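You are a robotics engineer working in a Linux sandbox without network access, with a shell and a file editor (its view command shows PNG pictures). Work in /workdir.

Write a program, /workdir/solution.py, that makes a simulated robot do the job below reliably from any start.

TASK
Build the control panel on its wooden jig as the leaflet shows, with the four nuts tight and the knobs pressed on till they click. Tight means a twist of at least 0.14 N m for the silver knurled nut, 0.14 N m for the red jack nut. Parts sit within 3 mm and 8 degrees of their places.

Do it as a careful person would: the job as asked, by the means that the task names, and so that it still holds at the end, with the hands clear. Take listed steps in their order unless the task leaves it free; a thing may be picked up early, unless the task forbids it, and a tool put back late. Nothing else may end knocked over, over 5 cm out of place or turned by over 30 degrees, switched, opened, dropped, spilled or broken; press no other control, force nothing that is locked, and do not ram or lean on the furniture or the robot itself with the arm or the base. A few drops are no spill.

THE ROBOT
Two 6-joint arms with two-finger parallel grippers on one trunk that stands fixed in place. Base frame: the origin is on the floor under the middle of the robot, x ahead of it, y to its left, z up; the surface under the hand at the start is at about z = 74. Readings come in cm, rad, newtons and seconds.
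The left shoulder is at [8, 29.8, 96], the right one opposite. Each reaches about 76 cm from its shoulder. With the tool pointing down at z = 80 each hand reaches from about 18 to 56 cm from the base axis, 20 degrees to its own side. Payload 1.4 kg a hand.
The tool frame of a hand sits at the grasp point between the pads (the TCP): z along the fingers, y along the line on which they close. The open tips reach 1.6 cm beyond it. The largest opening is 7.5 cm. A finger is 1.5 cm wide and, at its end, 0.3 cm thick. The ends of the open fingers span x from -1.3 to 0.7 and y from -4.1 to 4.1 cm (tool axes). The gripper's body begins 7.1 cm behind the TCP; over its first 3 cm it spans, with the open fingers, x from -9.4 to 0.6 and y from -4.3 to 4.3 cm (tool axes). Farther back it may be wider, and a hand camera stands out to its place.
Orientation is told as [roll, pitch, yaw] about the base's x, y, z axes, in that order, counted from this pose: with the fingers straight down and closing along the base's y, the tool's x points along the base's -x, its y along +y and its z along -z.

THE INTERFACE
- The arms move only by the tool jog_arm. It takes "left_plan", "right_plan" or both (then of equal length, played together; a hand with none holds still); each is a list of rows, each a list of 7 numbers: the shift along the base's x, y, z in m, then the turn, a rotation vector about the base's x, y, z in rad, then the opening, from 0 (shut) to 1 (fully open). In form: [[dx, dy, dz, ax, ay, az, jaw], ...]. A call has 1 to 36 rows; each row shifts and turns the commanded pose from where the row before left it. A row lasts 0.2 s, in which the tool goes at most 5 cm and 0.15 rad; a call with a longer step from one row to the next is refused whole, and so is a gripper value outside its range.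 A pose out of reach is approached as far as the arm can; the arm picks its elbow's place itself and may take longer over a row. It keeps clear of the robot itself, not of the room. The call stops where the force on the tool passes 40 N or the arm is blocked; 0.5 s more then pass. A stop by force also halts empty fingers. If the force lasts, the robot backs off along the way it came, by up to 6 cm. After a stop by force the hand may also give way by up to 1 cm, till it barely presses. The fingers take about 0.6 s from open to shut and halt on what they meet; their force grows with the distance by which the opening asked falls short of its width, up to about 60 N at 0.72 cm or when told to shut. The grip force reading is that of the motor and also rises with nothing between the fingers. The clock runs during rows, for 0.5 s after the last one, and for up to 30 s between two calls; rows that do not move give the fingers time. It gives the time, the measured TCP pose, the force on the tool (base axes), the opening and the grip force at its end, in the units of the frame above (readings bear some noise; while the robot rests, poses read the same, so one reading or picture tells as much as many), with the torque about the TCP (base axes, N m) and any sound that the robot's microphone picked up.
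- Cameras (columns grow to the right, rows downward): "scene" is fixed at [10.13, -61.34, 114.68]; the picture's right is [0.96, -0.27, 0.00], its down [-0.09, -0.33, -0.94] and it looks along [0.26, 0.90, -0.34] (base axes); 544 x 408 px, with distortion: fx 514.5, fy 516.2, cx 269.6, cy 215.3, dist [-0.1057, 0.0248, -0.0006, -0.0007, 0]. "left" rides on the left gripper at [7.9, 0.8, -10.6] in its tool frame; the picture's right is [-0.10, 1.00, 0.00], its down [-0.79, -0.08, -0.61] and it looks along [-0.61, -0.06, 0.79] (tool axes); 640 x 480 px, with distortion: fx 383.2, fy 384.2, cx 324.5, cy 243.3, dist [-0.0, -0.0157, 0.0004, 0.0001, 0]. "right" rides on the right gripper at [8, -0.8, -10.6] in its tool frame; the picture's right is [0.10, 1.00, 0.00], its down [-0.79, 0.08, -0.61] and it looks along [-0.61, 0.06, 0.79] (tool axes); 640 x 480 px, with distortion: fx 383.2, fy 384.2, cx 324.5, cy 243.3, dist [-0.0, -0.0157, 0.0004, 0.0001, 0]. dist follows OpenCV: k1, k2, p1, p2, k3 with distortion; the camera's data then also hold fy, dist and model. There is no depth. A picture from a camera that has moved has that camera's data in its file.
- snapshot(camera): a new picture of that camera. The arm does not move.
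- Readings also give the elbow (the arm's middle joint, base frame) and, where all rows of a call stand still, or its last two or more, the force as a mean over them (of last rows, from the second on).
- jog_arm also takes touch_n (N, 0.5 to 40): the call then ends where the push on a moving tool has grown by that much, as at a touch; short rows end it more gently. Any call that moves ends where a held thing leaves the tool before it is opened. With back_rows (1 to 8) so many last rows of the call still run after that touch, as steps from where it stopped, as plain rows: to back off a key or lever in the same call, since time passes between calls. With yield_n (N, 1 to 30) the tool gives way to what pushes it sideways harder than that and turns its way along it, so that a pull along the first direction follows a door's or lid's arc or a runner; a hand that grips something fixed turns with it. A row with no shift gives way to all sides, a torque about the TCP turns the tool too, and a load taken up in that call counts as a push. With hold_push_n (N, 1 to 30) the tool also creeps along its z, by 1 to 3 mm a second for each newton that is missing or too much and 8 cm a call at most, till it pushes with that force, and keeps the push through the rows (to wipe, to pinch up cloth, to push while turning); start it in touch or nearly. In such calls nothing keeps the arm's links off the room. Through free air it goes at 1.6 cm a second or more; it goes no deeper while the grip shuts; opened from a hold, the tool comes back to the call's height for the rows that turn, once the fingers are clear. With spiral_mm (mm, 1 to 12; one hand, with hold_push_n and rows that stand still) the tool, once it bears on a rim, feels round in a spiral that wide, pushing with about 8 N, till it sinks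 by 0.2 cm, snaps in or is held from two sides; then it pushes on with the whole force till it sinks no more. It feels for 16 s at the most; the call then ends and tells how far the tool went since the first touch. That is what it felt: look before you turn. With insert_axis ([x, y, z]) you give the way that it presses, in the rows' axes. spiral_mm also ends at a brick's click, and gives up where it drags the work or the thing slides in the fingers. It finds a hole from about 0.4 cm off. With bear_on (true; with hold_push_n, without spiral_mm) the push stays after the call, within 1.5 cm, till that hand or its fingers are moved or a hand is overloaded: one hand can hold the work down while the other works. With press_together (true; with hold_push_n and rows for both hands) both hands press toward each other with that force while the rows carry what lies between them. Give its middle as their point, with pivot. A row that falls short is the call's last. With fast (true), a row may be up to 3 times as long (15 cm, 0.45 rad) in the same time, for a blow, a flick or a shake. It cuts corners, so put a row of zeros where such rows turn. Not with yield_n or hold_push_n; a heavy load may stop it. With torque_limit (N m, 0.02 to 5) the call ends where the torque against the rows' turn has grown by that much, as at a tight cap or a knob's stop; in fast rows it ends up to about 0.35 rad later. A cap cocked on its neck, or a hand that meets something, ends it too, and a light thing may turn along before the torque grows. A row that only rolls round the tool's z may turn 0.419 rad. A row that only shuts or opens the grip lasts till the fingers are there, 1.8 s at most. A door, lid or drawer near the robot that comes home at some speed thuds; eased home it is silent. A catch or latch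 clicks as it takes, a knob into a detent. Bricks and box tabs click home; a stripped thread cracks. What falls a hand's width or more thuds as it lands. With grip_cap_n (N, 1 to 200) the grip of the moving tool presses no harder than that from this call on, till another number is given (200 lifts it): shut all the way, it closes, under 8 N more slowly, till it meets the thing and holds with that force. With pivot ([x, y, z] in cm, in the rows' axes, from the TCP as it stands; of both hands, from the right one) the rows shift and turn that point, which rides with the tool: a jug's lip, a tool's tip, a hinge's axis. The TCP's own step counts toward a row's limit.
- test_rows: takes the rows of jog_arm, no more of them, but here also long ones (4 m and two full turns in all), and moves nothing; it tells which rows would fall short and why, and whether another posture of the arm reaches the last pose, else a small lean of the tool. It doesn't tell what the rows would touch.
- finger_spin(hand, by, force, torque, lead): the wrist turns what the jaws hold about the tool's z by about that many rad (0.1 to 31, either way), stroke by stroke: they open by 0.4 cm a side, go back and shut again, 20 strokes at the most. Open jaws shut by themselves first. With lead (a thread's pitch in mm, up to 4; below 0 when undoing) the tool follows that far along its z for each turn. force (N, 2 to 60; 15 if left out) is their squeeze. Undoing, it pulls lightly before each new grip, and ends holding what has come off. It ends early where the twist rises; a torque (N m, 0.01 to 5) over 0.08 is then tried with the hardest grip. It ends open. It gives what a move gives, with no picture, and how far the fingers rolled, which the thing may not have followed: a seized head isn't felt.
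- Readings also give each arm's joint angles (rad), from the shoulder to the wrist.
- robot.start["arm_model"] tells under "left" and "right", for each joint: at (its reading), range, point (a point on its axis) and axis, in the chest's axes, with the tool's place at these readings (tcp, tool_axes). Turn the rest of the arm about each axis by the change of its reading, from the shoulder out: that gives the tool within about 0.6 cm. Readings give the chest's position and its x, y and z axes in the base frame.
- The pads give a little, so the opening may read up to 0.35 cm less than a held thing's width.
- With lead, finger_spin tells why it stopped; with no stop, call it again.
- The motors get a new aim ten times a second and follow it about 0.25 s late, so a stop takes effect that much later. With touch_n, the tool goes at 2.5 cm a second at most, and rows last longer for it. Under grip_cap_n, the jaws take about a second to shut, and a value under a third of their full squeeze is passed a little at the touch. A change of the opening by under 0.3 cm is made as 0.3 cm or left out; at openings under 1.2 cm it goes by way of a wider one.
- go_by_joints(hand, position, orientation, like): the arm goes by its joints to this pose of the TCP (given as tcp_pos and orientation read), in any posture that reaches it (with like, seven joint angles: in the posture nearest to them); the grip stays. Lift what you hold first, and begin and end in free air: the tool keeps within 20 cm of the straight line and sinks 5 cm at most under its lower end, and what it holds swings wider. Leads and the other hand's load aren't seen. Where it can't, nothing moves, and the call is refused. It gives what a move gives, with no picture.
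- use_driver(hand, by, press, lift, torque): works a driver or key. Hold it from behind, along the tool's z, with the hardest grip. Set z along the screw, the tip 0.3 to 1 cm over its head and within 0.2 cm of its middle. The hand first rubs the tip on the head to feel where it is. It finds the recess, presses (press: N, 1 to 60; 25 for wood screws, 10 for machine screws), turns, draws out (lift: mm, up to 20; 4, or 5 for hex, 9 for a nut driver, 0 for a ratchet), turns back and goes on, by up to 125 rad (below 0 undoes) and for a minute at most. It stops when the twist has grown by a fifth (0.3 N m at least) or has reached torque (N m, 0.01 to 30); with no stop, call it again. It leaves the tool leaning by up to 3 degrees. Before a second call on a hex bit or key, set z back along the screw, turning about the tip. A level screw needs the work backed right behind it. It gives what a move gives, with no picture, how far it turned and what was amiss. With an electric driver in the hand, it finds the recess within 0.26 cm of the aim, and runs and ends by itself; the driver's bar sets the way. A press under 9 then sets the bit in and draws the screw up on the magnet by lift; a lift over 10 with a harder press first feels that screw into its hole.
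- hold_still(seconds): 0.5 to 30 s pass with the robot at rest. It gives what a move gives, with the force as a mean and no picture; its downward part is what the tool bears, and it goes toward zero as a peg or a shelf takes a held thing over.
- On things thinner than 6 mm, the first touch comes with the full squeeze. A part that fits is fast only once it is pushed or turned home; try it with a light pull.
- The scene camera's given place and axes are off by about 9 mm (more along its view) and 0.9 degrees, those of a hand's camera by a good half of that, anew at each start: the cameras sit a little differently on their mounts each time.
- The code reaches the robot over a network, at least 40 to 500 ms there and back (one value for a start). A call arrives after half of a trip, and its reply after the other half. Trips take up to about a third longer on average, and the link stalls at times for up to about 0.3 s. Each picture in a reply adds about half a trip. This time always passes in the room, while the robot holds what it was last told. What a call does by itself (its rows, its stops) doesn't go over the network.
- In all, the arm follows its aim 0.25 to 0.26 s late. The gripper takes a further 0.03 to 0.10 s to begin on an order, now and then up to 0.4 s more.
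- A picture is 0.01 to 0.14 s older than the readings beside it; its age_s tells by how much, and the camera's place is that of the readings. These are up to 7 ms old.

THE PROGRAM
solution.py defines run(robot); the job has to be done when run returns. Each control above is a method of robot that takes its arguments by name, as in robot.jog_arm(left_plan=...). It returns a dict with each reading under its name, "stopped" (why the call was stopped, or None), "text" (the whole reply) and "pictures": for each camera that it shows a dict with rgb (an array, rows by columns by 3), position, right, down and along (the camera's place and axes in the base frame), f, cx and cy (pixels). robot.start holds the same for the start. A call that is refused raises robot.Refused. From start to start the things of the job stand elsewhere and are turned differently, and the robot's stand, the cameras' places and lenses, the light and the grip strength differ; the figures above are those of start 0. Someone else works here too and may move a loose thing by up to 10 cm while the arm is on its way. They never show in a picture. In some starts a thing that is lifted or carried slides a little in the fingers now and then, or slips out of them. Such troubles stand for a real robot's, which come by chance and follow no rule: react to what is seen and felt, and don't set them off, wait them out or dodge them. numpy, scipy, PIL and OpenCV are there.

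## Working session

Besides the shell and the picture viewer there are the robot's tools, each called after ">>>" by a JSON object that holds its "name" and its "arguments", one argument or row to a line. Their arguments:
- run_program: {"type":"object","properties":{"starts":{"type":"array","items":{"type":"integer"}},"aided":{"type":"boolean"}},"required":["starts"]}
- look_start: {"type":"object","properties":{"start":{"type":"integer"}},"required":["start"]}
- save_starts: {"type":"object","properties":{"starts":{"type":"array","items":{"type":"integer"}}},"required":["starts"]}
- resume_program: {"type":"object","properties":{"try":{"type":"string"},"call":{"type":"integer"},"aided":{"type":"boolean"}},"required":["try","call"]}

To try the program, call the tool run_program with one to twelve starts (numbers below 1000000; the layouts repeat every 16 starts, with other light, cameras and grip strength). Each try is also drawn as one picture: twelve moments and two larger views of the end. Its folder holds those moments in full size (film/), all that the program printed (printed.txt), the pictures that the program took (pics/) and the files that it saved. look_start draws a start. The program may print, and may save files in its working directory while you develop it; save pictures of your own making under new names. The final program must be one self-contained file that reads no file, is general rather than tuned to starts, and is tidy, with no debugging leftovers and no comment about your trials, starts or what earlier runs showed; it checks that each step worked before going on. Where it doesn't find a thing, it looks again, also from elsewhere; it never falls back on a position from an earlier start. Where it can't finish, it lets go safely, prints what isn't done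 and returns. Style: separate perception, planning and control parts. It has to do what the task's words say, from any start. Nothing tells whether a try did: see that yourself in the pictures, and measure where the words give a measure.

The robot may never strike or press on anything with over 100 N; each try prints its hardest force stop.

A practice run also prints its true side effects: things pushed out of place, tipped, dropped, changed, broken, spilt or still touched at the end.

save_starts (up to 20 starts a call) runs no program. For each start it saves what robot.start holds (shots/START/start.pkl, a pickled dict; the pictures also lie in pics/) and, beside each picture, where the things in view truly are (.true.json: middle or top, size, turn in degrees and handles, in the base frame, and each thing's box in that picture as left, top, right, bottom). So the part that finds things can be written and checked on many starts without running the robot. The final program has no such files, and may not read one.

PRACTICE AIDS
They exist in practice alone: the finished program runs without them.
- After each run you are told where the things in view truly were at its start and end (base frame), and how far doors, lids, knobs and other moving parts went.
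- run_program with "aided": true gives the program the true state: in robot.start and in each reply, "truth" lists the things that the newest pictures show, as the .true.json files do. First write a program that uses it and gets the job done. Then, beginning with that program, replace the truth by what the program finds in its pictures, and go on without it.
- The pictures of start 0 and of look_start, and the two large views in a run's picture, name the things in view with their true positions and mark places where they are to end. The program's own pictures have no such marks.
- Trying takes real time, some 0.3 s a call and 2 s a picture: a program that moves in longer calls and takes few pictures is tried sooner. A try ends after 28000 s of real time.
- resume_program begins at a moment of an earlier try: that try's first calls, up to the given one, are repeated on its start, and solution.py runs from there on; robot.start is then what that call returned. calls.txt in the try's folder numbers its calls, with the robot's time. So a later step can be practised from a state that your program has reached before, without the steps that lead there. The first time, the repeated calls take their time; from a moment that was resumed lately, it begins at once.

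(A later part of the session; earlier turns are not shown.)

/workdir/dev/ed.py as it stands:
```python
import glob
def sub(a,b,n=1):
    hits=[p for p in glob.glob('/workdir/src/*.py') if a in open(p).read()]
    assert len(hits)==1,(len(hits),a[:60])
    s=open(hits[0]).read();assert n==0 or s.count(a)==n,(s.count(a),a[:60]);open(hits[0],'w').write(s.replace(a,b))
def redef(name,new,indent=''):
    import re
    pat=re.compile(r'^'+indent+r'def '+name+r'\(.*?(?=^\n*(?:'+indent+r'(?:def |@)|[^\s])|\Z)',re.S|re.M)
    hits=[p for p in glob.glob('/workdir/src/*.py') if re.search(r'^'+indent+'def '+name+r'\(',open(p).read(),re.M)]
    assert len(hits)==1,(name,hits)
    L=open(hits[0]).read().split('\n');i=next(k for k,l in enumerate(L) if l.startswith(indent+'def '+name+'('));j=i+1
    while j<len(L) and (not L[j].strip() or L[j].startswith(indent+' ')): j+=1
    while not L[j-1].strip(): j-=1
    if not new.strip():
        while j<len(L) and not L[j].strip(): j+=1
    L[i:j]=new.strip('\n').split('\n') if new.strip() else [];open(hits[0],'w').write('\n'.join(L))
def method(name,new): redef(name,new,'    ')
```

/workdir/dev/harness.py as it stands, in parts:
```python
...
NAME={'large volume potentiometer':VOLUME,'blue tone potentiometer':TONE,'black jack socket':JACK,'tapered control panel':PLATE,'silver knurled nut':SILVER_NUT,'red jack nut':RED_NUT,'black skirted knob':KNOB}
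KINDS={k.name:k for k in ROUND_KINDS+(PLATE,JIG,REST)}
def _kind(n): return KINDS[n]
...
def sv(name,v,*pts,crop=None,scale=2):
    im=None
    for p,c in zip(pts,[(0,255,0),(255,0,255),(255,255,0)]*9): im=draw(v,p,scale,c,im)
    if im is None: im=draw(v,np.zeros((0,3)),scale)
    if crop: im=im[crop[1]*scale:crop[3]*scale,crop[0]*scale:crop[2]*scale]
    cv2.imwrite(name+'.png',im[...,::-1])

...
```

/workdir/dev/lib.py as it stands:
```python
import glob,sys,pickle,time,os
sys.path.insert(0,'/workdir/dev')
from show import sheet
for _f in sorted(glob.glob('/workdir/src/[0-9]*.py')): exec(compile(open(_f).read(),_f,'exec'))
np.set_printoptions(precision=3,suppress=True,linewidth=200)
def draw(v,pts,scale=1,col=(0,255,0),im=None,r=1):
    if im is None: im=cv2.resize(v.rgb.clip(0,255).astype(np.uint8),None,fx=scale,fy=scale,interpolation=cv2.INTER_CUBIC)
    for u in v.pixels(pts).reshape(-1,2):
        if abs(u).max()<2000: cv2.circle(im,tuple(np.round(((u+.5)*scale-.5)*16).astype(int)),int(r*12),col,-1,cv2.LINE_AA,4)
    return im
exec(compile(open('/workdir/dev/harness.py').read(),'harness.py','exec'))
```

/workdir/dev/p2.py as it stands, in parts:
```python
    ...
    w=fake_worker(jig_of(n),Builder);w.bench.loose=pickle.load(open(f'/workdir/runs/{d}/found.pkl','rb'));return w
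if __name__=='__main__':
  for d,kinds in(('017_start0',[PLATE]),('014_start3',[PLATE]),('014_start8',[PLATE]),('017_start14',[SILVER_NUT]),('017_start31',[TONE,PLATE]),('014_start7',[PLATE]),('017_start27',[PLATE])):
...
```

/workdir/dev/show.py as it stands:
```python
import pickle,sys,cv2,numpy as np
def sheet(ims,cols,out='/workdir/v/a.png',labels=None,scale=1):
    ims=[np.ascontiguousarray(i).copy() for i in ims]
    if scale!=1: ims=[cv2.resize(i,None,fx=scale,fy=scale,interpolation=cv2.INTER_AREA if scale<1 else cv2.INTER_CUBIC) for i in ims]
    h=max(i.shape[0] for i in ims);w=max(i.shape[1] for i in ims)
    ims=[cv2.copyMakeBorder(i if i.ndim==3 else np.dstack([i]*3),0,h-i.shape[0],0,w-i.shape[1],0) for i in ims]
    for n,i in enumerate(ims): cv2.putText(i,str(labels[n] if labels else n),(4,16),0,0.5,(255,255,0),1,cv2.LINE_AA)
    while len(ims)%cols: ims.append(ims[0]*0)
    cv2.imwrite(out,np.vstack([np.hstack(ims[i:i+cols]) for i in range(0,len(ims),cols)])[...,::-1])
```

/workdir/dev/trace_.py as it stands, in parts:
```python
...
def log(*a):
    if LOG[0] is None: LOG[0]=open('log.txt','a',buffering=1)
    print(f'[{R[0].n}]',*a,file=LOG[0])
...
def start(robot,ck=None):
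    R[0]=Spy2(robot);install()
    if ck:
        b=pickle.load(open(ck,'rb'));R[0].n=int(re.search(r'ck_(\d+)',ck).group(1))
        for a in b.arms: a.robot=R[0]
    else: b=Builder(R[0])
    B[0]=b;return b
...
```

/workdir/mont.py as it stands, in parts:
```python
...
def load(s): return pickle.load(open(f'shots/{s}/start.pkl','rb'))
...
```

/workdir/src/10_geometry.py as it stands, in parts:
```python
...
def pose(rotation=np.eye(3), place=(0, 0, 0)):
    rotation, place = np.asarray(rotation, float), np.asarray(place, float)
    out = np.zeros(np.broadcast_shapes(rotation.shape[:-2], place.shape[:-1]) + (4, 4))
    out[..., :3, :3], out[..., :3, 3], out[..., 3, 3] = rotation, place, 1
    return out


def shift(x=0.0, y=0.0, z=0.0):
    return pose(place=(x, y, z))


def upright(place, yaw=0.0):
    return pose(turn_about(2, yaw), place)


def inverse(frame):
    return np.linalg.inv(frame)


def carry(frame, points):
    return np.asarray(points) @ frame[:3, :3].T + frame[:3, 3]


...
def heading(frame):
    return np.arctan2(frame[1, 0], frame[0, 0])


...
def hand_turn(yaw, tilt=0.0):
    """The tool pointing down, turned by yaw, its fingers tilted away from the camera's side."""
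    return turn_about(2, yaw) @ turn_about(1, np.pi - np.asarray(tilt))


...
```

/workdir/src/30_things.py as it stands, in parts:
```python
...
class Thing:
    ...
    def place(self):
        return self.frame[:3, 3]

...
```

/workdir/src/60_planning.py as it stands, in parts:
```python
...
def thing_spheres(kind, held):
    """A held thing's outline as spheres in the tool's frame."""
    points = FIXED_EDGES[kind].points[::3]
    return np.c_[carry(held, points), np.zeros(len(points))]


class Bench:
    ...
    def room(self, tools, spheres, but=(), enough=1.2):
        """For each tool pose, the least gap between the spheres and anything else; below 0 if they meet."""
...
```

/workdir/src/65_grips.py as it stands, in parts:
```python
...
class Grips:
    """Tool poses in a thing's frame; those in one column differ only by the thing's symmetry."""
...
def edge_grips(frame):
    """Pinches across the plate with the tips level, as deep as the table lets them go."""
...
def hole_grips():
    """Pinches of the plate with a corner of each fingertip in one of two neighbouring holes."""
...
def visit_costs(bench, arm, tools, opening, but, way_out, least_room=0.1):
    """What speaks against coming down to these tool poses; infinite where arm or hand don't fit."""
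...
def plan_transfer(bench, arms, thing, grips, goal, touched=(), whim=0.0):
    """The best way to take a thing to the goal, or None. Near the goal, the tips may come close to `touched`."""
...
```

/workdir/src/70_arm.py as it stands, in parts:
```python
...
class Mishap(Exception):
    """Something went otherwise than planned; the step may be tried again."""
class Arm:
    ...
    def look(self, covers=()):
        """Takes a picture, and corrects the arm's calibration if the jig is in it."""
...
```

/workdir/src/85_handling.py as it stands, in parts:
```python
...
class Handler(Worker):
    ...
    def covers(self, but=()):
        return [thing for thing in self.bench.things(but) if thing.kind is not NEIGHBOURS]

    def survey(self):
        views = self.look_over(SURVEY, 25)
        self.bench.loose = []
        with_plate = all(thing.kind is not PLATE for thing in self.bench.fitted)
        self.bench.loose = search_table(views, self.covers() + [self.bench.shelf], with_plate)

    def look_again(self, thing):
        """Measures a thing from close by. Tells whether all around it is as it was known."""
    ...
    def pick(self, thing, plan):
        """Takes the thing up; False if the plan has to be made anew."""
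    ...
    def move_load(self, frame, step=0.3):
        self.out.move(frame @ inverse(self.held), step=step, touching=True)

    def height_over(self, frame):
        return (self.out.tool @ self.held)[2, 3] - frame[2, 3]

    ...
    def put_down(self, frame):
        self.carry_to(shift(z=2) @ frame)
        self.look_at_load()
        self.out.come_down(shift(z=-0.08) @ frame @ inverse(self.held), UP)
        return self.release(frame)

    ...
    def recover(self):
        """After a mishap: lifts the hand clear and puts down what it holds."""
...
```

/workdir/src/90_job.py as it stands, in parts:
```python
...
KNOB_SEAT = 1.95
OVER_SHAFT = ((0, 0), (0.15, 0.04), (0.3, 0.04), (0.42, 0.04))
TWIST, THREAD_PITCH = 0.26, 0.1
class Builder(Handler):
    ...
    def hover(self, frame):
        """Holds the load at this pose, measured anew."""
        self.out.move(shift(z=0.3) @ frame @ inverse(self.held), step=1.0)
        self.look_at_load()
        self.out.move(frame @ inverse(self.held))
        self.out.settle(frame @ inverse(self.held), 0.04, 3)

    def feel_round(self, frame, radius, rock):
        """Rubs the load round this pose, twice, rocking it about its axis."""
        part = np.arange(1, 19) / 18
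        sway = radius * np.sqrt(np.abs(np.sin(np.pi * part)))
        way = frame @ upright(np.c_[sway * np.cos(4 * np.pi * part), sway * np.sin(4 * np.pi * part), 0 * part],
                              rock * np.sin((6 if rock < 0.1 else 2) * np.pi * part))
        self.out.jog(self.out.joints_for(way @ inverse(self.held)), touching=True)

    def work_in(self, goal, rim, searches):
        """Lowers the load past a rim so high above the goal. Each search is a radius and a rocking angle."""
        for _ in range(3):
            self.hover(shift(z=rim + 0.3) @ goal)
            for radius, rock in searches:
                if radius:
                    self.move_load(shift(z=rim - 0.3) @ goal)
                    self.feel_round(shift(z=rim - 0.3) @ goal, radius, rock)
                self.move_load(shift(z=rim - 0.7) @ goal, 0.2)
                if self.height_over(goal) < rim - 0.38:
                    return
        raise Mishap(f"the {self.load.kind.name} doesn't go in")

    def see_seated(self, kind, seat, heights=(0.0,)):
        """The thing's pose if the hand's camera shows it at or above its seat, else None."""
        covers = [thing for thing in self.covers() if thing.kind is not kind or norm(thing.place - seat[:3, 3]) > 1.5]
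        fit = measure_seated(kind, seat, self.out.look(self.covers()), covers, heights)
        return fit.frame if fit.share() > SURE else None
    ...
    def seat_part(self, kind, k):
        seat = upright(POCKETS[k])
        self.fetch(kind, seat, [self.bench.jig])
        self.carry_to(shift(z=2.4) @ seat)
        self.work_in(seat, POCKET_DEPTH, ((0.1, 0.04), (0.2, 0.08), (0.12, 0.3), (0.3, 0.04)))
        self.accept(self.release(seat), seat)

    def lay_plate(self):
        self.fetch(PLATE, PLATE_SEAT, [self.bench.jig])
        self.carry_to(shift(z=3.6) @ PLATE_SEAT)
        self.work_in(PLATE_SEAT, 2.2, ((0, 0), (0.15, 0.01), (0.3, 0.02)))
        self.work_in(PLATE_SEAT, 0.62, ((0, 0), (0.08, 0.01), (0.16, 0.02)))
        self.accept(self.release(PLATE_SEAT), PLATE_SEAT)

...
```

>>> {"name": "run_program", "arguments": {
  "starts": [0,3,7,8,11,15],
  "aided": true
}}

```text
start 0: the program ran to its end; ended at 360 s after 163 calls; force stops 0; side effects: none; picture: runs/019_start0/film.png
truly, at the start (base frame, cm): large volume potentiometer middle [27.7, 30.6, 75.8], turned -83.0 degrees; large volume potentiometer middle [32.5, 23.9, 75.8], turned -105.0 degrees; blue tone potentiometer middle [38.5, 29.6, 75.8], turned 72.0 degrees; black jack socket middle [41.3, 18.3, 75.0], turned 94.0 degrees; tapered control panel middle [25.3, 2.1, 74.8], turned -86.0 degrees; silver knurled nut middle [44.9, 7.7, 74.4], turned -10.0 degrees; silver knurled nut middle [32.4, -7.6, 74.4], turned -179.0 degrees; silver knurled nut middle [19.3, -3.0, 74.4], turned 29.0 degrees; red jack nut middle [42.7, -10.7, 74.4], turned -179.0 degrees; black skirted knob middle [44.6, 12.7, 74.9], turned 166.0 degrees; black skirted knob middle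 [23.5, 23.9, 74.9], turned -32.0 degrees; black skirted knob middle [47.7, 26.2, 74.9], turned -9.0 degrees; steel pole piece middle [27.0, -18.0, 75.8], turned -90.0 degrees; steel pole piece middle [31.0, -18.0, 75.8], turned -90.0 degrees; steel pole piece middle [35.0, -18.0, 75.8], turned -90.0 degrees; steel pole piece middle [39.0, -18.0, 75.8], turned -90.0 degrees
truly, at the end (base frame, cm): large volume potentiometer middle [33.4, 12.2, 77.7], turned -90.0 degrees; large volume potentiometer middle [33.4, 16.6, 77.7], turned -90.0 degrees; blue tone potentiometer middle [33.4, 7.8, 77.7], turned -90.0 degrees; black jack socket middle [33.2, 3.4, 76.9], turned -90.0 degrees; tapered control panel middle [25.3, 2.1, 74.8], turned -86.0 degrees; silver knurled nut middle [44.9, 7.7, 74.4], turned -10.0 degrees; silver knurled nut middle [32.4, -7.6, 74.4], turned -179.0 degrees; silver knurled nut middle [19.3, -3.0, 74.4], turned 29.0 degrees; red jack nut middle [42.7, -10.7, 74.4], turned -179.0 degrees; black skirted knob middle [44.6, 12.7, 74.9], turned 166.0 degrees; black skirted knob middle [23.5, 23.9, 74.9], turned -32.0 degrees; black skirted knob middle [47.7, 26.2, 74.9], turned -9.0 degrees; green pickup base middle [21.3, -35.5, 76.2], turned -90.0 degrees; grey bar magnet middle [27.5, -51.5, 74.4], turned -90.0 degrees; grey bar magnet middle [22.5, -51.5, 74.4], turned -90.0 degrees; wound coil middle [34.0, -52.0, 74.7], turned -90.0 degrees
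done 162

start 3: the program ran to its end; ended at 370 s after 178 calls; force stops 0; side effects: none; picture: runs/019_start3/film.png
truly, at the start (base frame, cm): large volume potentiometer middle [52.7, 6.1, 75.8], turned 16.0 degrees; large volume potentiometer middle [33.6, 7.1, 75.8], turned -55.0 degrees; blue tone potentiometer middle [58.9, -7.8, 75.8], turned 53.0 degrees; black jack socket middle [47.4, -23.5, 75.0], turned -172.0 degrees; tapered control panel middle [35.9, -14.7, 74.7], turned -85.0 degrees; silver knurled nut middle [28.7, 0.8, 74.4], turned -7.0 degrees; silver knurled nut middle [27.8, -22.6, 74.4], turned 11.0 degrees; silver knurled nut middle [52.3, -6.4, 74.4], turned -44.0 degrees; red jack nut middle [33.8, -1.7, 74.4], turned -20.0 degrees; black skirted knob middle [51.3, -1.2, 74.9], turned -22.0 degrees; black skirted knob middle [28.1, -27.9, 74.9], turned -126.0 degrees; black skirted knob middle [47.7, -30.2, 74.9], turned -158.0 degrees; steel pole piece middle [37.0, -38.0, 75.8], turned -90.0 degrees; steel pole piece middle [41.0, -38.0, 75.8], turned -90.0 degrees; steel pole piece middle [45.0, -38.0, 75.8], turned -90.0 degrees; steel pole piece middle [37.0, -42.0, 75.8], turned -90.0 degrees
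truly, at the end (base frame, cm): large volume potentiometer middle [43.3, -7.9, 77.7], turned -90.0 degrees; large volume potentiometer middle [43.5, -3.5, 77.7], turned -90.0 degrees; blue tone potentiometer middle [43.5, -12.2, 77.7], turned -90.0 degrees; black jack socket middle [43.3, -16.6, 76.9], turned -91.0 degrees; tapered control panel middle [35.9, -14.7, 74.7], turned -85.0 degrees; silver knurled nut middle [28.7, 0.8, 74.4], turned -7.0 degrees; silver knurled nut middle [27.8, -22.6, 74.4], turned 11.0 degrees; silver knurled nut middle [52.3, -6.4, 74.4], turned -44.0 degrees; red jack nut middle [33.8, -1.7, 74.4], turned -20.0 degrees; black skirted knob middle [51.3, -1.2, 74.9], turned -22.0 degrees; black skirted knob middle [28.1, -27.9, 74.9], turned -126.0 degrees; black skirted knob middle [47.7, -30.2, 74.9], turned -158.0 degrees; steel pole piece middle [37.0, -42.0, 75.8], turned -90.0 degrees; steel pole piece middle [37.0, -38.0, 75.8], turned -90.0 degrees; steel pole piece middle [41.0, -42.0, 75.8], turned -90.0 degrees; steel pole piece middle [41.0, -38.0, 75.8], turned -90.0 degrees
done 177

start 7: the program ran to its end; ended at 406 s after 201 calls; force stops 0; side effects: none; picture: runs/019_start7/film.png
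truly, at the start (base frame, cm): large volume potentiometer middle [55.5, 1.6, 75.8], turned -78.0 degrees; large volume potentiometer middle [33.8, 3.6, 75.8], turned -1.0 degrees; blue tone potentiometer middle [42.6, 4.0, 75.8], turned -148.0 degrees; black jack socket middle [53.2, 6.9, 75.0], turned 156.0 degrees; tapered control panel middle [32.0, -11.7, 74.1], turned -91.0 degrees; silver knurled nut middle [41.4, -22.6, 74.4], turned 117.0 degrees; silver knurled nut middle [50.3, -20.5, 74.4], turned -100.0 degrees; silver knurled nut middle [42.9, -31.1, 74.4], turned 58.0 degrees; red jack nut middle [49.3, -2.0, 74.4], turned 128.0 degrees; black skirted knob middle [34.3, 9.7, 74.9], turned -175.0 degrees; black skirted knob middle [49.3, -28.0, 74.9], turned -122.0 degrees; black skirted knob middle [43.8, -16.3, 74.9], turned 175.0 degrees; short spreader middle [41.0, 35.8, 76.4], turned 0.0 degrees; steel pole piece middle [32.0, -38.0, 75.8], turned -90.0 degrees; steel pole piece middle [36.0, -38.0, 75.8], turned -90.0 degrees; steel pole piece middle [40.0, -38.0, 75.8], turned -90.0 degrees
truly, at the end (base frame, cm): large volume potentiometer middle [38.3, -7.8, 77.7], turned -90.0 degrees; large volume potentiometer middle [38.5, -3.5, 77.7], turned -90.0 degrees; blue tone potentiometer middle [38.4, -12.2, 77.7], turned -90.0 degrees; black jack socket middle [38.4, -16.6, 76.9], turned -90.0 degrees; tapered control panel middle [32.0, -11.7, 74.1], turned -91.0 degrees; silver knurled nut middle [41.4, -22.6, 74.4], turned 117.0 degrees; silver knurled nut middle [50.3, -20.5, 74.4], turned -100.0 degrees; silver knurled nut middle [42.9, -31.1, 74.4], turned 58.0 degrees; red jack nut middle [49.3, -2.0, 74.4], turned 128.0 degrees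; black skirted knob middle [34.3, 9.7, 74.9], turned -175.0 degrees; black skirted knob middle [49.3, -28.0, 74.9], turned -122.0 degrees; black skirted knob middle [43.8, -16.3, 74.9], turned 175.0 degrees; steel pole piece middle [32.0, -42.0, 75.8], turned -90.0 degrees; steel pole piece middle [32.0, -38.0, 75.8], turned -90.0 degrees; steel pole piece middle [36.0, -42.0, 75.8], turned -90.0 degrees; steel pole piece middle [36.0, -38.0, 75.8], turned -90.0 degrees
done 200

start 8: the program ran to its end; ended at 400 s after 183 calls; force stops 0; side effects: none; picture: runs/019_start8/film.png
truly, at the start (base frame, cm): large volume potentiometer middle [43.5, 8.6, 75.8], turned 128.0 degrees; large volume potentiometer middle [51.1, 0.6, 75.8], turned -91.0 degrees; blue tone potentiometer middle [51.4, -8.5, 75.8], turned 172.0 degrees; black jack socket middle [35.6, 3.1, 75.0], turned -85.0 degrees; tapered control panel middle [28.5, -9.0, 74.8], turned -82.0 degrees; silver knurled nut middle [39.7, -20.5, 74.4], turned -70.0 degrees; silver knurled nut middle [56.8, -20.6, 74.4], turned 145.0 degrees; silver knurled nut middle [32.1, -31.2, 74.4], turned 98.0 degrees; red jack nut middle [35.6, -14.0, 74.4], turned 154.0 degrees; black skirted knob middle [37.8, -8.2, 74.9], turned -171.0 degrees; black skirted knob middle [57.3, -13.9, 74.9], turned 172.0 degrees; black skirted knob middle [48.0, -27.3, 74.9], turned 163.0 degrees; steel pole piece middle [37.0, -33.0, 75.8], turned -90.0 degrees; steel pole piece middle [41.0, -33.0, 75.8], turned -90.0 degrees; steel pole piece middle [37.0, -37.0, 75.8], turned -90.0 degrees; steel pole piece middle [45.0, -33.0, 75.8], turned -90.0 degrees
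truly, at the end (base frame, cm): large volume potentiometer middle [43.4, 1.6, 77.7], turned -91.0 degrees; large volume potentiometer middle [43.4, -2.8, 77.7], turned -90.0 degrees; blue tone potentiometer middle [43.5, -7.3, 77.7], turned -90.0 degrees; black jack socket middle [43.4, -11.6, 76.9], turned -90.0 degrees; tapered control panel middle [28.5, -9.0, 74.8], turned -82.0 degrees; silver knurled nut middle [39.7, -20.5, 74.4], turned -70.0 degrees; silver knurled nut middle [56.8, -20.6, 74.4], turned 145.0 degrees; silver knurled nut middle [32.1, -31.2, 74.4], turned 98.0 degrees; red jack nut middle [35.6, -14.0, 74.4], turned 154.0 degrees; black skirted knob middle [37.8, -8.2, 74.9], turned -171.0 degrees; black skirted knob middle [57.3, -13.9, 74.9], turned 172.0 degrees; black skirted knob middle [48.0, -27.3, 74.9], turned 163.0 degrees; green pickup base middle [31.3, -50.5, 76.2], turned -90.0 degrees; steel pole piece middle [37.0, -37.0, 75.8], turned -90.0 degrees; steel pole piece middle [37.0, -33.0, 75.8], turned -90.0 degrees; steel pole piece middle [41.0, -37.0, 75.8], turned -90.0 degrees
done 182

start 11: the program ran to its end; ended at 433 s after 205 calls; force stops 0; side effects: none; picture: runs/019_start11/film.png
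truly, at the start (base frame, cm): large volume potentiometer middle [45.3, 1.7, 75.8], turned -101.0 degrees; large volume potentiometer middle [27.7, 5.2, 75.8], turned 166.0 degrees; blue tone potentiometer middle [35.4, 2.3, 75.8], turned 124.0 degrees; black jack socket middle [37.2, 7.7, 75.0], turned -98.0 degrees; tapered control panel middle [24.6, -10.2, 75.1], turned -94.0 degrees; silver knurled nut middle [42.2, -22.6, 74.4], turned -146.0 degrees; silver knurled nut middle [41.5, -12.4, 74.4], turned -39.0 degrees; red jack nut middle [25.5, -16.9, 74.4], turned 146.0 degrees; black skirted knob middle [34.3, -28.6, 74.9], turned 142.0 degrees; black skirted knob middle [24.0, -24.6, 74.9], turned -109.0 degrees; black skirted knob middle [44.1, -32.5, 74.9], turned -117.0 degrees; steel pole piece middle [35.0, -38.0, 75.8], turned -90.0 degrees; steel pole piece middle [39.0, -38.0, 75.8], turned -90.0 degrees; steel pole piece middle [31.0, -38.0, 75.8], turned -90.0 degrees; steel pole piece middle [27.0, -38.0, 75.8], turned -90.0 degrees; steel pole piece middle [35.0, -42.0, 75.8], turned -90.0 degrees
truly, at the end (base frame, cm): large volume potentiometer middle [33.5, -3.5, 77.7], turned -90.0 degrees; large volume potentiometer middle [33.3, -7.8, 77.7], turned -90.0 degrees; blue tone potentiometer middle [33.4, -12.2, 77.7], turned -90.0 degrees; black jack socket middle [33.2, -16.7, 76.9], turned -90.0 degrees; tapered control panel middle [24.6, -10.2, 75.1], turned -94.0 degrees; silver knurled nut middle [42.2, -22.6, 74.4], turned -146.0 degrees; silver knurled nut middle [41.5, -12.4, 74.4], turned -39.0 degrees; red jack nut middle [25.5, -16.9, 74.4], turned 146.0 degrees; black skirted knob middle [34.3, -28.6, 74.9], turned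 142.0 degrees; black skirted knob middle [24.0, -24.6, 74.9], turned -109.0 degrees; black skirted knob middle [44.1, -32.5, 74.9], turned -117.0 degrees; steel pole piece middle [27.0, -42.0, 75.8], turned -90.0 degrees; steel pole piece middle [27.0, -38.0, 75.8], turned -90.0 degrees; steel pole piece middle [31.0, -42.0, 75.8], turned -90.0 degrees; steel pole piece middle [31.0, -38.0, 75.8], turned -90.0 degrees; steel pole piece middle [35.0, -42.0, 75.8], turned -90.0 degrees
Trying again: stopped in row 10 (left hand): the held thing left the tool; the commanded pose is now the measured one
done 204

start 15: the program ran to its end; ended at 352 s after 177 calls; force stops 0; side effects: none; picture: runs/019_start15/film.png
truly, at the start (base frame, cm): large volume potentiometer middle [26.6, 16.2, 75.8], turned 27.0 degrees; large volume potentiometer middle [34.8, 18.0, 75.8], turned -22.0 degrees; blue tone potentiometer middle [18.9, 24.6, 75.8], turned 140.0 degrees; black jack socket middle [45.4, 13.2, 75.0], turned 140.0 degrees; tapered control panel middle [18.9, 11.7, 74.9], turned -80.0 degrees; silver knurled nut middle [35.0, -13.1, 74.4], turned -174.0 degrees; silver knurled nut middle [27.3, 0.0, 74.4], turned 28.0 degrees; silver knurled nut middle [27.1, 9.8, 74.4], turned 132.0 degrees; red jack nut middle [39.9, 9.7, 74.4], turned 133.0 degrees; black skirted knob middle [44.0, -10.5, 74.9], turned -76.0 degrees; black skirted knob middle [41.7, -3.7, 74.9], turned 47.0 degrees; black skirted knob middle [32.1, -7.7, 74.9], turned -84.0 degrees; steel pole piece middle [31.0, -23.0, 75.8], turned -90.0 degrees; steel pole piece middle [35.0, -23.0, 75.8], turned -90.0 degrees; steel pole piece middle [27.0, -23.0, 75.8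], turned -90.0 degrees; steel pole piece middle [39.0, -23.0, 75.8], turned -90.0 degrees
truly, at the end (base frame, cm): large volume potentiometer middle [33.3, 7.1, 77.7], turned -90.0 degrees; large volume potentiometer middle [33.5, 11.6, 77.7], turned -90.0 degrees; blue tone potentiometer middle [33.5, 2.8, 77.7], turned -91.0 degrees; black jack socket middle [33.2, -1.6, 76.9], turned -90.0 degrees; tapered control panel middle [18.9, 11.7, 74.9], turned -80.0 degrees; silver knurled nut middle [35.0, -13.1, 74.4], turned -174.0 degrees; silver knurled nut middle [27.3, 0.0, 74.4], turned 28.0 degrees; silver knurled nut middle [27.1, 9.8, 74.4], turned 132.0 degrees; red jack nut middle [39.9, 9.7, 74.4], turned 133.0 degrees; black skirted knob middle [44.0, -10.5, 74.9], turned -76.0 degrees; black skirted knob middle [41.7, -3.7, 74.9], turned 47.0 degrees; black skirted knob middle [32.1, -7.7, 74.9], turned -84.0 degrees; green pickup base middle [21.3, -40.5, 76.2], turned -90.0 degrees; short spreader middle [36.0, 50.8, 76.4], turned 0.0 degrees; steel pole piece middle [27.0, -27.0, 75.8], turned -90.0 degrees; steel pole piece middle [31.0, -27.0, 75.8], turned -90.0 degrees
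done 176
```

```bash
cd /workdir; grep -E "MISHAP|STOP|TEXT|round 0.[23]|round 0.12|Error" runs/019*/log.txt | cut -c1-170
```

```text
runs/019_start11/log.txt:[85] STOP stopped in row 10 (left hand): the held thing left the tool; the commanded pose is now the measured one
runs/019_start11/log.txt:[85] MISHAP stopped in row 10 (left hand): the held thing left the tool; the commanded pose is now the measured one
runs/019_start8/log.txt:[118]   round 0.2 0.08
runs/019_start8/log.txt:[121]   round 0.12 0.3
runs/019_start8/log.txt:[124]   round 0.3 0.04
```

```bash
cd /workdir; sed -n '/STEP 0/,/STEP 1/p' runs/019_start11/log.txt | grep -vE "load|round" | cut -c1-330; sed -n '/STEP 1/,/STEP 2/p' runs/019_start8/log.txt | cut -c1-120 | grep -E "pick|held|again|seated|z-0.7"; grep -h pick runs/019_start15/log.txt runs/019_start7/log.txt | cut -c1-120; for s in 0 3 7 8 11 15; do ls runs/019_start$s/ck_* | sort -t_ -k3 -n | tail -1; done
```

```text
[51] STEP 0 cpu 3
[77] survey pla(-8.5 -0.1 -1.4) sil(9.2 -12.7 -2.5) sil(8.4 -2.3 -2.5) kno(-9.1 -14.6 -2.5) kno(1.2 -18.6 -2.5) kno(11.1 -22.5 -2.5) jac(4.8 17.6 -2.5) sil(-16.0 15.6 -2.5) vol(-5.5 14.6 -2.5) ton(1.8 12.0 -2.5) vol(12.8 11.6 -2.5)
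[77] pick volume potentiometer (-5.5 14.6 -2.5) left cost 0.8 yaw -94 tilt 0 out(0.0 0.0 4.5)
[79]  again 0.76 (-0.00 0.03 0.00) jig 1 err(0.1 0.0 0.0)0
[81]  down (0.09 -0.16 0.09) F(1 0 1) M-0.03 o3.59
[82]  shut F(-0 0 0) M0.03 o2.26
[84]  held 0.69/0.88 (-0.02 0.00 -0.00)(-0 1 0) jig 1 (0.01 -0.00 0.00) err(0.0 -0.0 -0.1)0 
[85] STOP stopped in row 10 (left hand): the held thing left the tool; the commanded pose is now the measured one
[85] MISHAP stopped in row 10 (left hand): the held thing left the tool; the commanded pose is now the measured one
[86] pick volume potentiometer (12.8 11.6 -2.5) left cost 1.0 yaw -31 tilt 10 out(0.0 0.0 4.5)
[88]  again 0.79 (0.07 0.11 0.03) jig 0 err(0.2 0.1 0.0)0
[92]  down (0.05 -0.04 0.08) F(-1 0 -0) M0.01 o3.59
[93]  shut F(0 -0 1) M-0.01 o2.29
[95]  held 0.80/0.88 (0.00 -0.01 0.11)(0 -0 0) jig 0 (0.00 0.00 0.00) err(0.1 -0.1 0.1)0 
[98]  held 0.71/0.86 (-0.02 0.00 0.03)(-0 -0 -0) jig 1 (-0.06 -0.01 0.03) err(-0.0 -0.0 -0.0)-0 
[108]  seated 0.80 (0.02 -0.03 0.05)(0 -0 -0) jig 1 err(-0.1 0.1 0.0)-0
[108] STEP 1 cpu 16
[97] pick volume potentiometer (8.6 5.6 -2.5) right cost 1.3 yaw 29 tilt 20 out(0.0 0.0 4.5)
[100]  again 0.69 (0.07 0.14 0.04) jig 0 err(0.1 0.1 0.0)9
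[107]  held 0.77/0.95 (-0.24 -0.14 -0.02)(0 0 -8) jig 1 (-0.01 -0.04 -0.03) err(-0.1 -0.1 0.1)0 
[110]  held 0.84/0.81 (0.03 0.02 -0.03)(-0 -0 -0) jig 1 (-0.02 -0.03 0.03) err(-0.0 0.0 0.0)0 
[117]   load z-0.70 (0.33 0.12 0.60)(0 -1 -0) F(-0 -1 10) M-0.02 o2.27
[120]   load z-0.70 (0.36 0.35 0.62)(1 -1 -0) F(0 -0 9) M0.01 o2.27
[123]   load z-0.70 (0.19 0.33 0.57)(0 -0 0) F(-4 -1 10) M-0.07 o2.27
[126]   load z-0.70 (0.24 0.28 0.58)(0 -0 0) F(-1 -1 11) M-0.03 o2.27
[128]  held 0.84/0.86 (0.02 0.01 -0.00)(0 -0 0) jig 1 (0.02 -0.08 -0.07) err(0.0 0.0 0.0)0 
[135]   load z-0.70 (-0.01 -0.04 0.01)(-0 -0 -0) F(-1 0 -1) M-0.06 o2.27
[138]  seated 0.78 (-0.04 -0.01 0.01)(-0 0 -0) jig 1 err(-0.0 -0.0 0.0)-0
[79] pick volume potentiometer (1.9 13.5 -2.5) left cost 0.8 yaw 48 tilt 0 out(0.0 0.0 4.5)
[99] pick volume potentiometer (-6.8 11.7 -2.5) left cost 0.9 yaw 77 tilt 0 out(0.0 0.0 4.5)
[118] pick tone potentiometer (-14.6 19.0 -2.5) left cost 2.1 yaw 11 tilt -15 out(1.2 0.2 4.5)
[132] pick tone potentiometer (5.0 -14.0 -2.5) right cost 0.8 yaw 57 tilt 0 out(0.0 0.0 4.5)
[136] pick tone potentiometer (4.9 -14.0 -2.5) right cost 0.8 yaw 57 tilt 5 out(0.0 0.0 4.5)
[158] pick jack socket (11.9 7.7 -2.5) left cost 0.8 yaw -120 tilt 0 out(0.0 0.0 4.5)
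[78] pick volume potentiometer (-4.2 14.2 -2.5) right cost 0.8 yaw 89 tilt 0 out(0.0 0.0 4.5)
[101] pick volume potentiometer (18.0 11.8 -2.5) left cost 2.1 yaw 2 tilt 30 out(0.0 0.0 4.5)
[117] pick volume potentiometer (2.0 20.0 -2.5) left cost 1.0 yaw -30 tilt 15 out(0.0 0.0 4.5)
[136] pick tone potentiometer (4.8 13.5 -2.5) right cost 1.0 yaw -48 tilt 0 out(0.0 0.0 4.5)
[159] pick jack socket (14.9 16.3 -2.5) left cost 1.3 yaw -134 tilt -5 out(0.0 0.0 4.5)
[177] pick jack socket (0.0 15.0 -2.5) right cost 0.9 yaw 10 tilt 5 out(0.0 0.0 4.5)
runs/019_start0/ck_162.pkl
runs/019_start3/ck_177.pkl
runs/019_start7/ck_200.pkl
runs/019_start8/ck_182.pkl
runs/019_start11/ck_204.pkl
runs/019_start15/ck_176.pkl
```

```bash
cd /workdir; sed -n '/STEP 1/,/STEP 2/p' runs/019_start8/log.txt | cut -c1-120 | grep -E "z-0.3|down"; sed -n '/STEP 1/,/STEP 2/p' runs/019_start11/log.txt | grep -E "survey|pick|again" | cut -c1-330; cat runs/019*/log.txt | grep -B1 "round 0.1 " | grep load | awk '{print $4,$5,$6}' | cut -d')' -f1 | tr '\n' ' '; python - <<'E'
import sys;sys.path.insert(0,'dev')
from lib import *
for s in(0,3,7,8,11,15):
    f=max(glob.glob(f'runs/019_start{s}/ck_*'),key=lambda x:int(x.split('_')[-1][:-4]));b=pickle.load(open(f,'rb'))
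    print(s,[a.lag.round(3) for a in b.arms])
E
```

```text
[104]  down (-0.09 -0.05 -0.04) F(-2 -1 1) M0.01 o3.59
[115]   load z-0.30 (0.14 0.01 0.29)(0 -0 0) F(-0 1 7) M0.00 o2.27
[118]   load z-0.30 (0.22 0.15 0.30)(0 -1 0) F(1 -0 3) M0.01 o2.27
[121]   load z-0.30 (0.35 0.35 0.32)(1 -1 -0) F(1 -0 3) M0.03 o2.27
[124]   load z-0.30 (0.11 0.25 0.28)(0 -0 -0) F(-0 0 6) M0.00 o2.27
[133]   load z-0.30 (-0.07 -0.03 0.08)(0 0 -0) F(-1 0 -0) M0.01 o2.27
[135] survey pla(-8.5 -0.2 -1.3) sil(9.2 -12.6 -2.5) sil(-16.0 15.5 -2.5) sil(8.4 -2.3 -2.5) kno(-9.1 -14.6 -2.5) kno(1.2 -18.6 -2.5) kno(11.1 -22.5 -2.5) jac(4.8 17.6 -2.5) vol(-4.8 13.2 -2.5) ton(1.8 12.0 -2.5)
[135] pick volume potentiometer (-4.8 13.2 -2.5) left cost 0.9 yaw -83 tilt 5 out(0.0 0.0 4.5)
[138]  again 0.76 (-0.03 0.00 0.01) jig 1 err(0.0 0.0 0.0)0
(-0.03 -0.03 0.07 (-0.09 0.02 0.02 (-0.04 -0.05 0.04 (-0.01 0.01 -0.01 (0.01 0.02 0.05 (0.02 0.03 -0.00 (-0.02 0.05 0.09 (-0.06 0.02 0.14 (-0.01 -0.03 0.09 (-0.04 -0.03 0.07 (0.04 0.00 0.05 (-0.06 -0.01 0.05 (0.02 -0.01 0.06 (0.00 -0.04 0.03 (-0.04 -0.00 0.04 (-0.01 0.04 0.06 (0.04 0.06 0.10 (-0.06 -0.01 -0.04 (-0.03 -0.03 0.09 (0.00 0.03 0.06 (-0.03 0.05 -0.14 (0.14 0.01 0.29 (-0.07 -0.03 0.08 (-0.02 -0.10 -0.04 (0.03 0.03 0.07 Traceback (most recent call last):
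  File "<stdin>", line 4, in <module>
  File "harness.py", line 6, in _kind
    def draw(v,pts,scale=1,col=(0,255,0),im=None,r=1):
                         ^^^^^^^^
KeyError: 'neighbouring work'
```

```bash
cd /workdir; sed -i 's/ROUND_KINDS+(PLATE,JIG,REST)}/ROUND_KINDS+(PLATE,JIG,REST,NEIGHBOURS,SHELF)}/' dev/harness.py; cat > /tmp/e.py <<'E'
import sys;sys.path.insert(0,'/workdir/dev')
from ed import *
method('work_in','''
    def work_in(self, goal, rim, searches):
        """Lowers the load past a rim so high above the goal. Each search is a radius and a rocking angle."""
        def sinks():
            self.move_load(shift(z=rim - 0.7) @ goal, 0.25)
            return self.height_over(goal) < rim - 0.38

        for radius, rock in searches:
            self.hover(shift(z=rim + 0.22) @ goal)
            if sinks():
                return
            self.move_load(shift(z=rim - 0.2) @ goal)
            self.feel_round(shift(z=rim - 0.2) @ goal, radius, rock)
            if sinks():
                return
        raise Mishap(f"the {self.load.kind.name} doesn't go in")
''')
sub('((0.1, 0.04), (0.2, 0.08), (0.12, 0.3), (0.3, 0.04)))','INTO_POCKET)')
sub('2.2, ((0, 0), (0.15, 0.01), (0.3, 0.02)))','2.2, OVER_SHAFTS)')
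sub('0.62, ((0, 0), (0.08, 0.01), (0.16, 0.02)))','0.62, OVER_BUSHES)')
sub('OVER_SHAFT = ((0, 0), (0.15, 0.04), (0.3, 0.04), (0.42, 0.04))','''INTO_POCKET = ((0.15, 0.04), (0.22, 0.08), (0.15, 0.3), (0.32, 0.04), (0.25, 0.3))
OVER_SHAFTS = ((0.15, 0.01), (0.25, 0.02), (0.35, 0.03), (0.45, 0.02))
OVER_BUSHES = ((0.1, 0.01), (0.16, 0.02), (0.22, 0.01), (0.3, 0.03))
OVER_SHAFT = ((0.18, 0.04), (0.28, 0.04), (0.38, 0.04), (0.48, 0.04))''')
E
python /tmp/e.py; cat > dev/p3.py <<'E'
from lib import *
def last(d):
    f=max(glob.glob(f'/workdir/runs/{d}/ck_*'),key=lambda x:int(x.split('_')[-1][:-4]));return pickle.load(open(f,'rb'))
if __name__=='__main__':
  for s in(0,3,7,8,11,15):
    b=last(f'019_start{s}');th=[t for t in b.bench.loose if t.kind is PLATE][0];print(s,th.place.round(1),Rotation.from_matrix(th.frame[:3,:3]).as_euler('ZXY',degrees=True).round(0))
    for name,g in(('edge',edge_grips(th.frame)),('snug',replace(edge_grips(th.frame),opening=4.2,least_room=0)),('hole',hole_grips())):
        for a in b.arms:
            P=th.frame@g.poses;sl=P[...,:3,2]*LIFT/np.minimum(P[...,2:3,2],-.5)
            t=np.minimum(visit_costs(b.bench,a,P,g.opening,[th],LIFT*UP,g.least_room),visit_costs(b.bench,a,P,g.opening,[th],sl,g.least_room))[0]
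            p=visit_costs(b.bench,a,PLATE_SEAT@g.poses,g.opening,[th,b.bench.jig],3*UP)[0]
            print('  ',name,a.side[0],'take',np.isfinite(t).sum(),sorted(set(g.poses[0,np.isfinite(t),1,3].round(0))),'both',np.isfinite(t+p).sum(),end=';')
        print()
E
cd dev; python p3.py | sed 's/np.float64//g'
```

```text
0 [-7.8 -7.9 -1.6] [ 4.  1. 23.]
   edge l take 12 [(-4.0), (-3.0), (-2.0), (-1.0), (0.0), (1.0)] both 4;   edge r take 12 [(-4.0), (-3.0), (-2.0), (-1.0), (0.0), (1.0)] both 4;
   snug l take 14 [(-4.0), (-3.0), (-2.0), (-1.0), (0.0), (1.0), (2.0)] both 4;   snug r take 12 [(-4.0), (-3.0), (-2.0), (-1.0), (0.0), (1.0)] both 4;
   hole l take 0 [] both 0;   hole r take 0 [] both 0;
3 [-7.2 -4.6 -1.8] [ 5.  1. 17.]
   edge l take 0 [] both 0;   edge r take 6 [(2.0), (3.0)] both 0;
   snug l take 0 [] both 0;   snug r take 18 [(-3.0), (-2.0), (-1.0), (2.0), (3.0), (4.0)] both 2;
   hole l take 6 [(0.0), (4.0)] both 0;   hole r take 12 [(-4.0), (0.0), (4.0)] both 0;
7 [-6.1 -1.7 -2.3] [-1.  0. -0.]
   edge l take 0 [] both 0;   edge r take 0 [] both 0;
   snug l take 0 [] both 0;   snug r take 0 [] both 0;
   hole l take 0 [] both 0;   hole r take 0 [] both 0;
8 [-14.6  -4.   -1.8] [  9.   1. -21.]
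   edge l take 4 [(3.0), (4.0)] both 0;   edge r take 14 [(-4.0), (-3.0), (2.0), (3.0), (4.0)] both 0;
   snug l take 10 [(-2.0), (1.0), (2.0), (3.0), (4.0)] both 0;   snug r take 18 [(-4.0), (-3.0), (-2.0), (1.0), (2.0), (3.0), (4.0)] both 0;
   hole l take 7 [(-4.0), (-0.0), (4.0)] both 0;   hole r take 0 [] both 0;
11 [-8.5 -0.2 -1.3] [-4. -1.  9.]
   edge l take 6 [(-2.0), (-1.0), (0.0), (1.0), (2.0), (3.0)] both 5;   edge r take 6 [(-3.0), (-2.0), (-1.0), (0.0), (1.0), (2.0)] both 6;
   snug l take 7 [(-3.0), (-2.0), (-1.0), (0.0), (1.0), (2.0), (3.0)] both 5;   snug r take 6 [(-3.0), (-2.0), (-1.0), (0.0), (1.0), (2.0)] both 6;
   hole l take 0 [] both 0;   hole r take 0 [] both 0;
15 [-14.3   6.7  -1.5] [11. -5. -5.]
   edge l take 0 [] both 0;   edge r take 0 [] both 0;
   snug l take 0 [] both 0;   snug r take 0 [] both 0;
   hole l take 0 [] both 0;   hole r take 0 [] both 0;
```

```bash
cd /workdir; cat > solution.py <<'E'
import sys; sys.path.insert(0,'/workdir/dev')
import trace_ as T
from lib import *
from trace_ import log,f2,six,st
def spots(b,th):
    F=np.array([upright((x,y,TABLE+.2),a) for x in range(-15,13) for y in range(-16,17,2) for a in np.radians([0,30,-30,60,-60,90])])
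    r=b.bench.room(F,thing_spheres(PLATE,shift(z=.1)),[th],3.0);X=carry(inverse(b.bench.shelf.frame),F[:,:3,3])[:,0]
    c=-r+.05*abs(X-40)+.3*abs(F[:,1,0]);k=c.argmin();log('spot',F[k,:3,3],r[k]);return F[k]
def tr(b,tag):
    v=b.out.look(b.covers());t=[x for x in T.R[0].truth if 'panel' in x['name']];log('TRUE',tag,t and (t[0]['centre'],t[0].get('yaw'),t[0].get('tilt')));sv(f'x{T.R[0].n}',v,scale=1)
def cycle(b,th,grips,goal,tag):
    log('=====',tag)
    for _ in range(2):
        try:
            p=plan_transfer(b.bench,b.arms,th,grips(),goal)
            if not p: log('no plan');return
            if not b.pick(th,p): continue
            tr(b,'lifted');b.put_down(p.goal);th.frame=upright(np.r_[p.goal[:2,3],TABLE+.2],heading(p.goal));b.look_again(th);th.frame=upright(np.r_[th.place[:2],TABLE+.2],heading(th.frame));tr(b,'down');return
        except Mishap:
            b.recover();tr(b,'mishap');b.survey();return
def holes(t):
    g=[]
    for yaw in(0,np.pi):
        a=hand_turn(yaw,np.radians(t));g.append(pose(a,np.array([0,0,-.2])-a@[FINGER_FRONT if t>0 else -.516,0,TIP]))
    return Grips(np.array([g]),np.zeros(2),4.13)
def run(robot):
    b=T.start(robot,'/workdir/runs/019_start3/ck_177.pkl');P=lambda:[t for t in b.bench.loose if t.kind is PLATE][0]
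    th=P();S=spots(b,th);tiltonly=inverse(upright(th.place*[1,1,0],heading(th.frame)))@th.frame
    cycle(b,th,lambda:replace(edge_grips(th.frame),opening=4.3,least_room=0),upright(S[:3,3]*[1,1,0],heading(S))@tiltonly,'leaning')
    for i in range(3):
        th=P();cycle(b,th,lambda:edge_grips(th.frame),S,'flat')
    for t in(35,20,-24):
        th=P();cycle(b,th,lambda:holes(t),S,f'hole{t}')
E
```

```text
(no output)
```

>>> {"name": "resume_program", "arguments": {
  "try": "019_start3",
  "call": 177,
  "aided": true
}}

```text
start 3: the program crashed; ended at 381 s after 9 calls; force stops 0; side effects: none; picture: runs/020_start3/film.png
truly, at the start (base frame, cm): large volume potentiometer middle [52.7, 6.1, 75.8], turned 16.0 degrees; large volume potentiometer middle [33.6, 7.1, 75.8], turned -55.0 degrees; blue tone potentiometer middle [58.9, -7.8, 75.8], turned 53.0 degrees; black jack socket middle [47.4, -23.5, 75.0], turned -172.0 degrees; tapered control panel middle [35.9, -14.7, 74.7], turned -85.0 degrees; silver knurled nut middle [28.7, 0.8, 74.4], turned -7.0 degrees; silver knurled nut middle [27.8, -22.6, 74.4], turned 11.0 degrees; silver knurled nut middle [52.3, -6.4, 74.4], turned -44.0 degrees; red jack nut middle [33.8, -1.7, 74.4], turned -20.0 degrees; black skirted knob middle [51.3, -1.2, 74.9], turned -22.0 degrees; black skirted knob middle [28.1, -27.9, 74.9], turned -126.0 degrees; black skirted knob middle [47.7, -30.2, 74.9], turned -158.0 degrees; steel pole piece middle [37.0, -38.0, 75.8], turned -90.0 degrees; steel pole piece middle [41.0, -38.0, 75.8], turned -90.0 degrees; steel pole piece middle [45.0, -38.0, 75.8], turned -90.0 degrees; steel pole piece middle [37.0, -42.0, 75.8], turned -90.0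 degrees
truly, at the end (base frame, cm): large volume potentiometer middle [43.3, -7.9, 77.7], turned -90.0 degrees; large volume potentiometer middle [43.5, -3.5, 77.7], turned -90.0 degrees; blue tone potentiometer middle [43.5, -12.2, 77.7], turned -90.0 degrees; black jack socket middle [43.3, -16.6, 76.9], turned -91.0 degrees; tapered control panel middle [36.2, -14.6, 74.1], turned -87.0 degrees; silver knurled nut middle [28.7, 0.8, 74.4], turned -7.0 degrees; silver knurled nut middle [27.8, -22.6, 74.4], turned 11.0 degrees; silver knurled nut middle [52.3, -6.4, 74.4], turned -44.0 degrees; red jack nut middle [33.8, -1.7, 74.4], turned -20.0 degrees; black skirted knob middle [51.3, -1.2, 74.9], turned -22.0 degrees; black skirted knob middle [28.1, -27.9, 74.9], turned -126.0 degrees; black skirted knob middle [47.7, -30.2, 74.9], turned -158.0 degrees; steel pole piece middle [37.0, -38.0, 75.8], turned -90.0 degrees; steel pole piece middle [41.0, -38.0, 75.8], turned -90.0 degrees; short spreader middle [46.0, 35.8, 76.4], turned 0.0 degrees; steel pole piece middle [45.0, -38.0, 75.8], turned -90.0 degrees
Traceback (most recent call last):
  File "solution.py", line 17, in cycle
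    if not b.pick(th,p): continue
           ~~~~~~^^^^^^
  File "/workdir/dev/trace_.py", line 44, in new
    fn(*a,**k);return old(*a,**k)
                      ~~~^^^^^^^^
  File "/workdir/src/85_handling.py", line 56, in pick
    arm.move(shift(*plan.way_out) @ tool, step=1.0)
    ~~~~~~~~^^^^^^^^^^^^^^^^^^^^^^^^^^^^^^^^^^^^^^^
  File "/workdir/src/70_arm.py", line 94, in move
    return self.jog(self.joints_for(blend(self.tool, target, count)), **options)
           ~~~~~~~~^^^^^^^^^^^^^^^^^^^^^^^^^^^^^^^^^^^^^^^^^^^^^^^^^^^^^^^^^^^^^
  File "/workdir/src/70_arm.py", line 61, in jog
    raise Mishap(stopped)
lib.Mishap: stopped in row 3 (right hand): the held thing left the tool; the commanded pose is now the measured one

During handling of the above exception, another exception occurred:

Traceback (most recent call last):
  File "solution.py", line 29, in run
    cycle(b,th,lambda:replace(edge_grips(th.frame),opening=4.3,least_room=0),upright(S[:3,3]*[1,1,0],heading(S))@tiltonly,'leaning')
    ~~~~~^^^^^^^^^^^^^^^^^^^^^^^^^^^^^^^^^^^^^^^^^^^^^^^^^^^^^^^^^^^^^^^^^^^^^^^^^^^^^^^^^^^^^^^^^^^^^^^^^^^^^^^^^^^^^^^^^^^^^^^^^^^
  File "solution.py", line 20, in cycle
    b.recover();tr(b,'mishap');b.survey();return
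    ~~~~~~~~~^^
  File "/workdir/src/85_handling.py", line 132, in recover
    raise Stuck(f"there is no room to put the {self.load.kind.name} down")
lib.Stuck: there is no room to put the plate down
```

```bash
cd /workdir; cut -c1-150 runs/020*/log.txt
```

```text
[177] spot [-1.  16.  -2.3] 3.0
[177] ===== leaning
[177] pick plate (-7.2 -4.6 -1.8) right cost 2.3 yaw -85 tilt 0 out(0.0 0.0 4.5)
[179]  again 0.99 (-0.03 0.00 0.04) jig 1 err(0.0 0.1 -0.0)-0
[183]  down (-0.03 -0.04 -0.00) F(-1 -1 0) M0.02 o4.27
[184]  shut F(-1 -0 0) M0.03 o3.62
[185] STOP stopped in row 3 (right hand): the held thing left the tool; the commanded pose is now the measured one
[185] MISHAP stopped in row 3 (right hand): the held thing left the tool; the commanded pose is now the measured one
```

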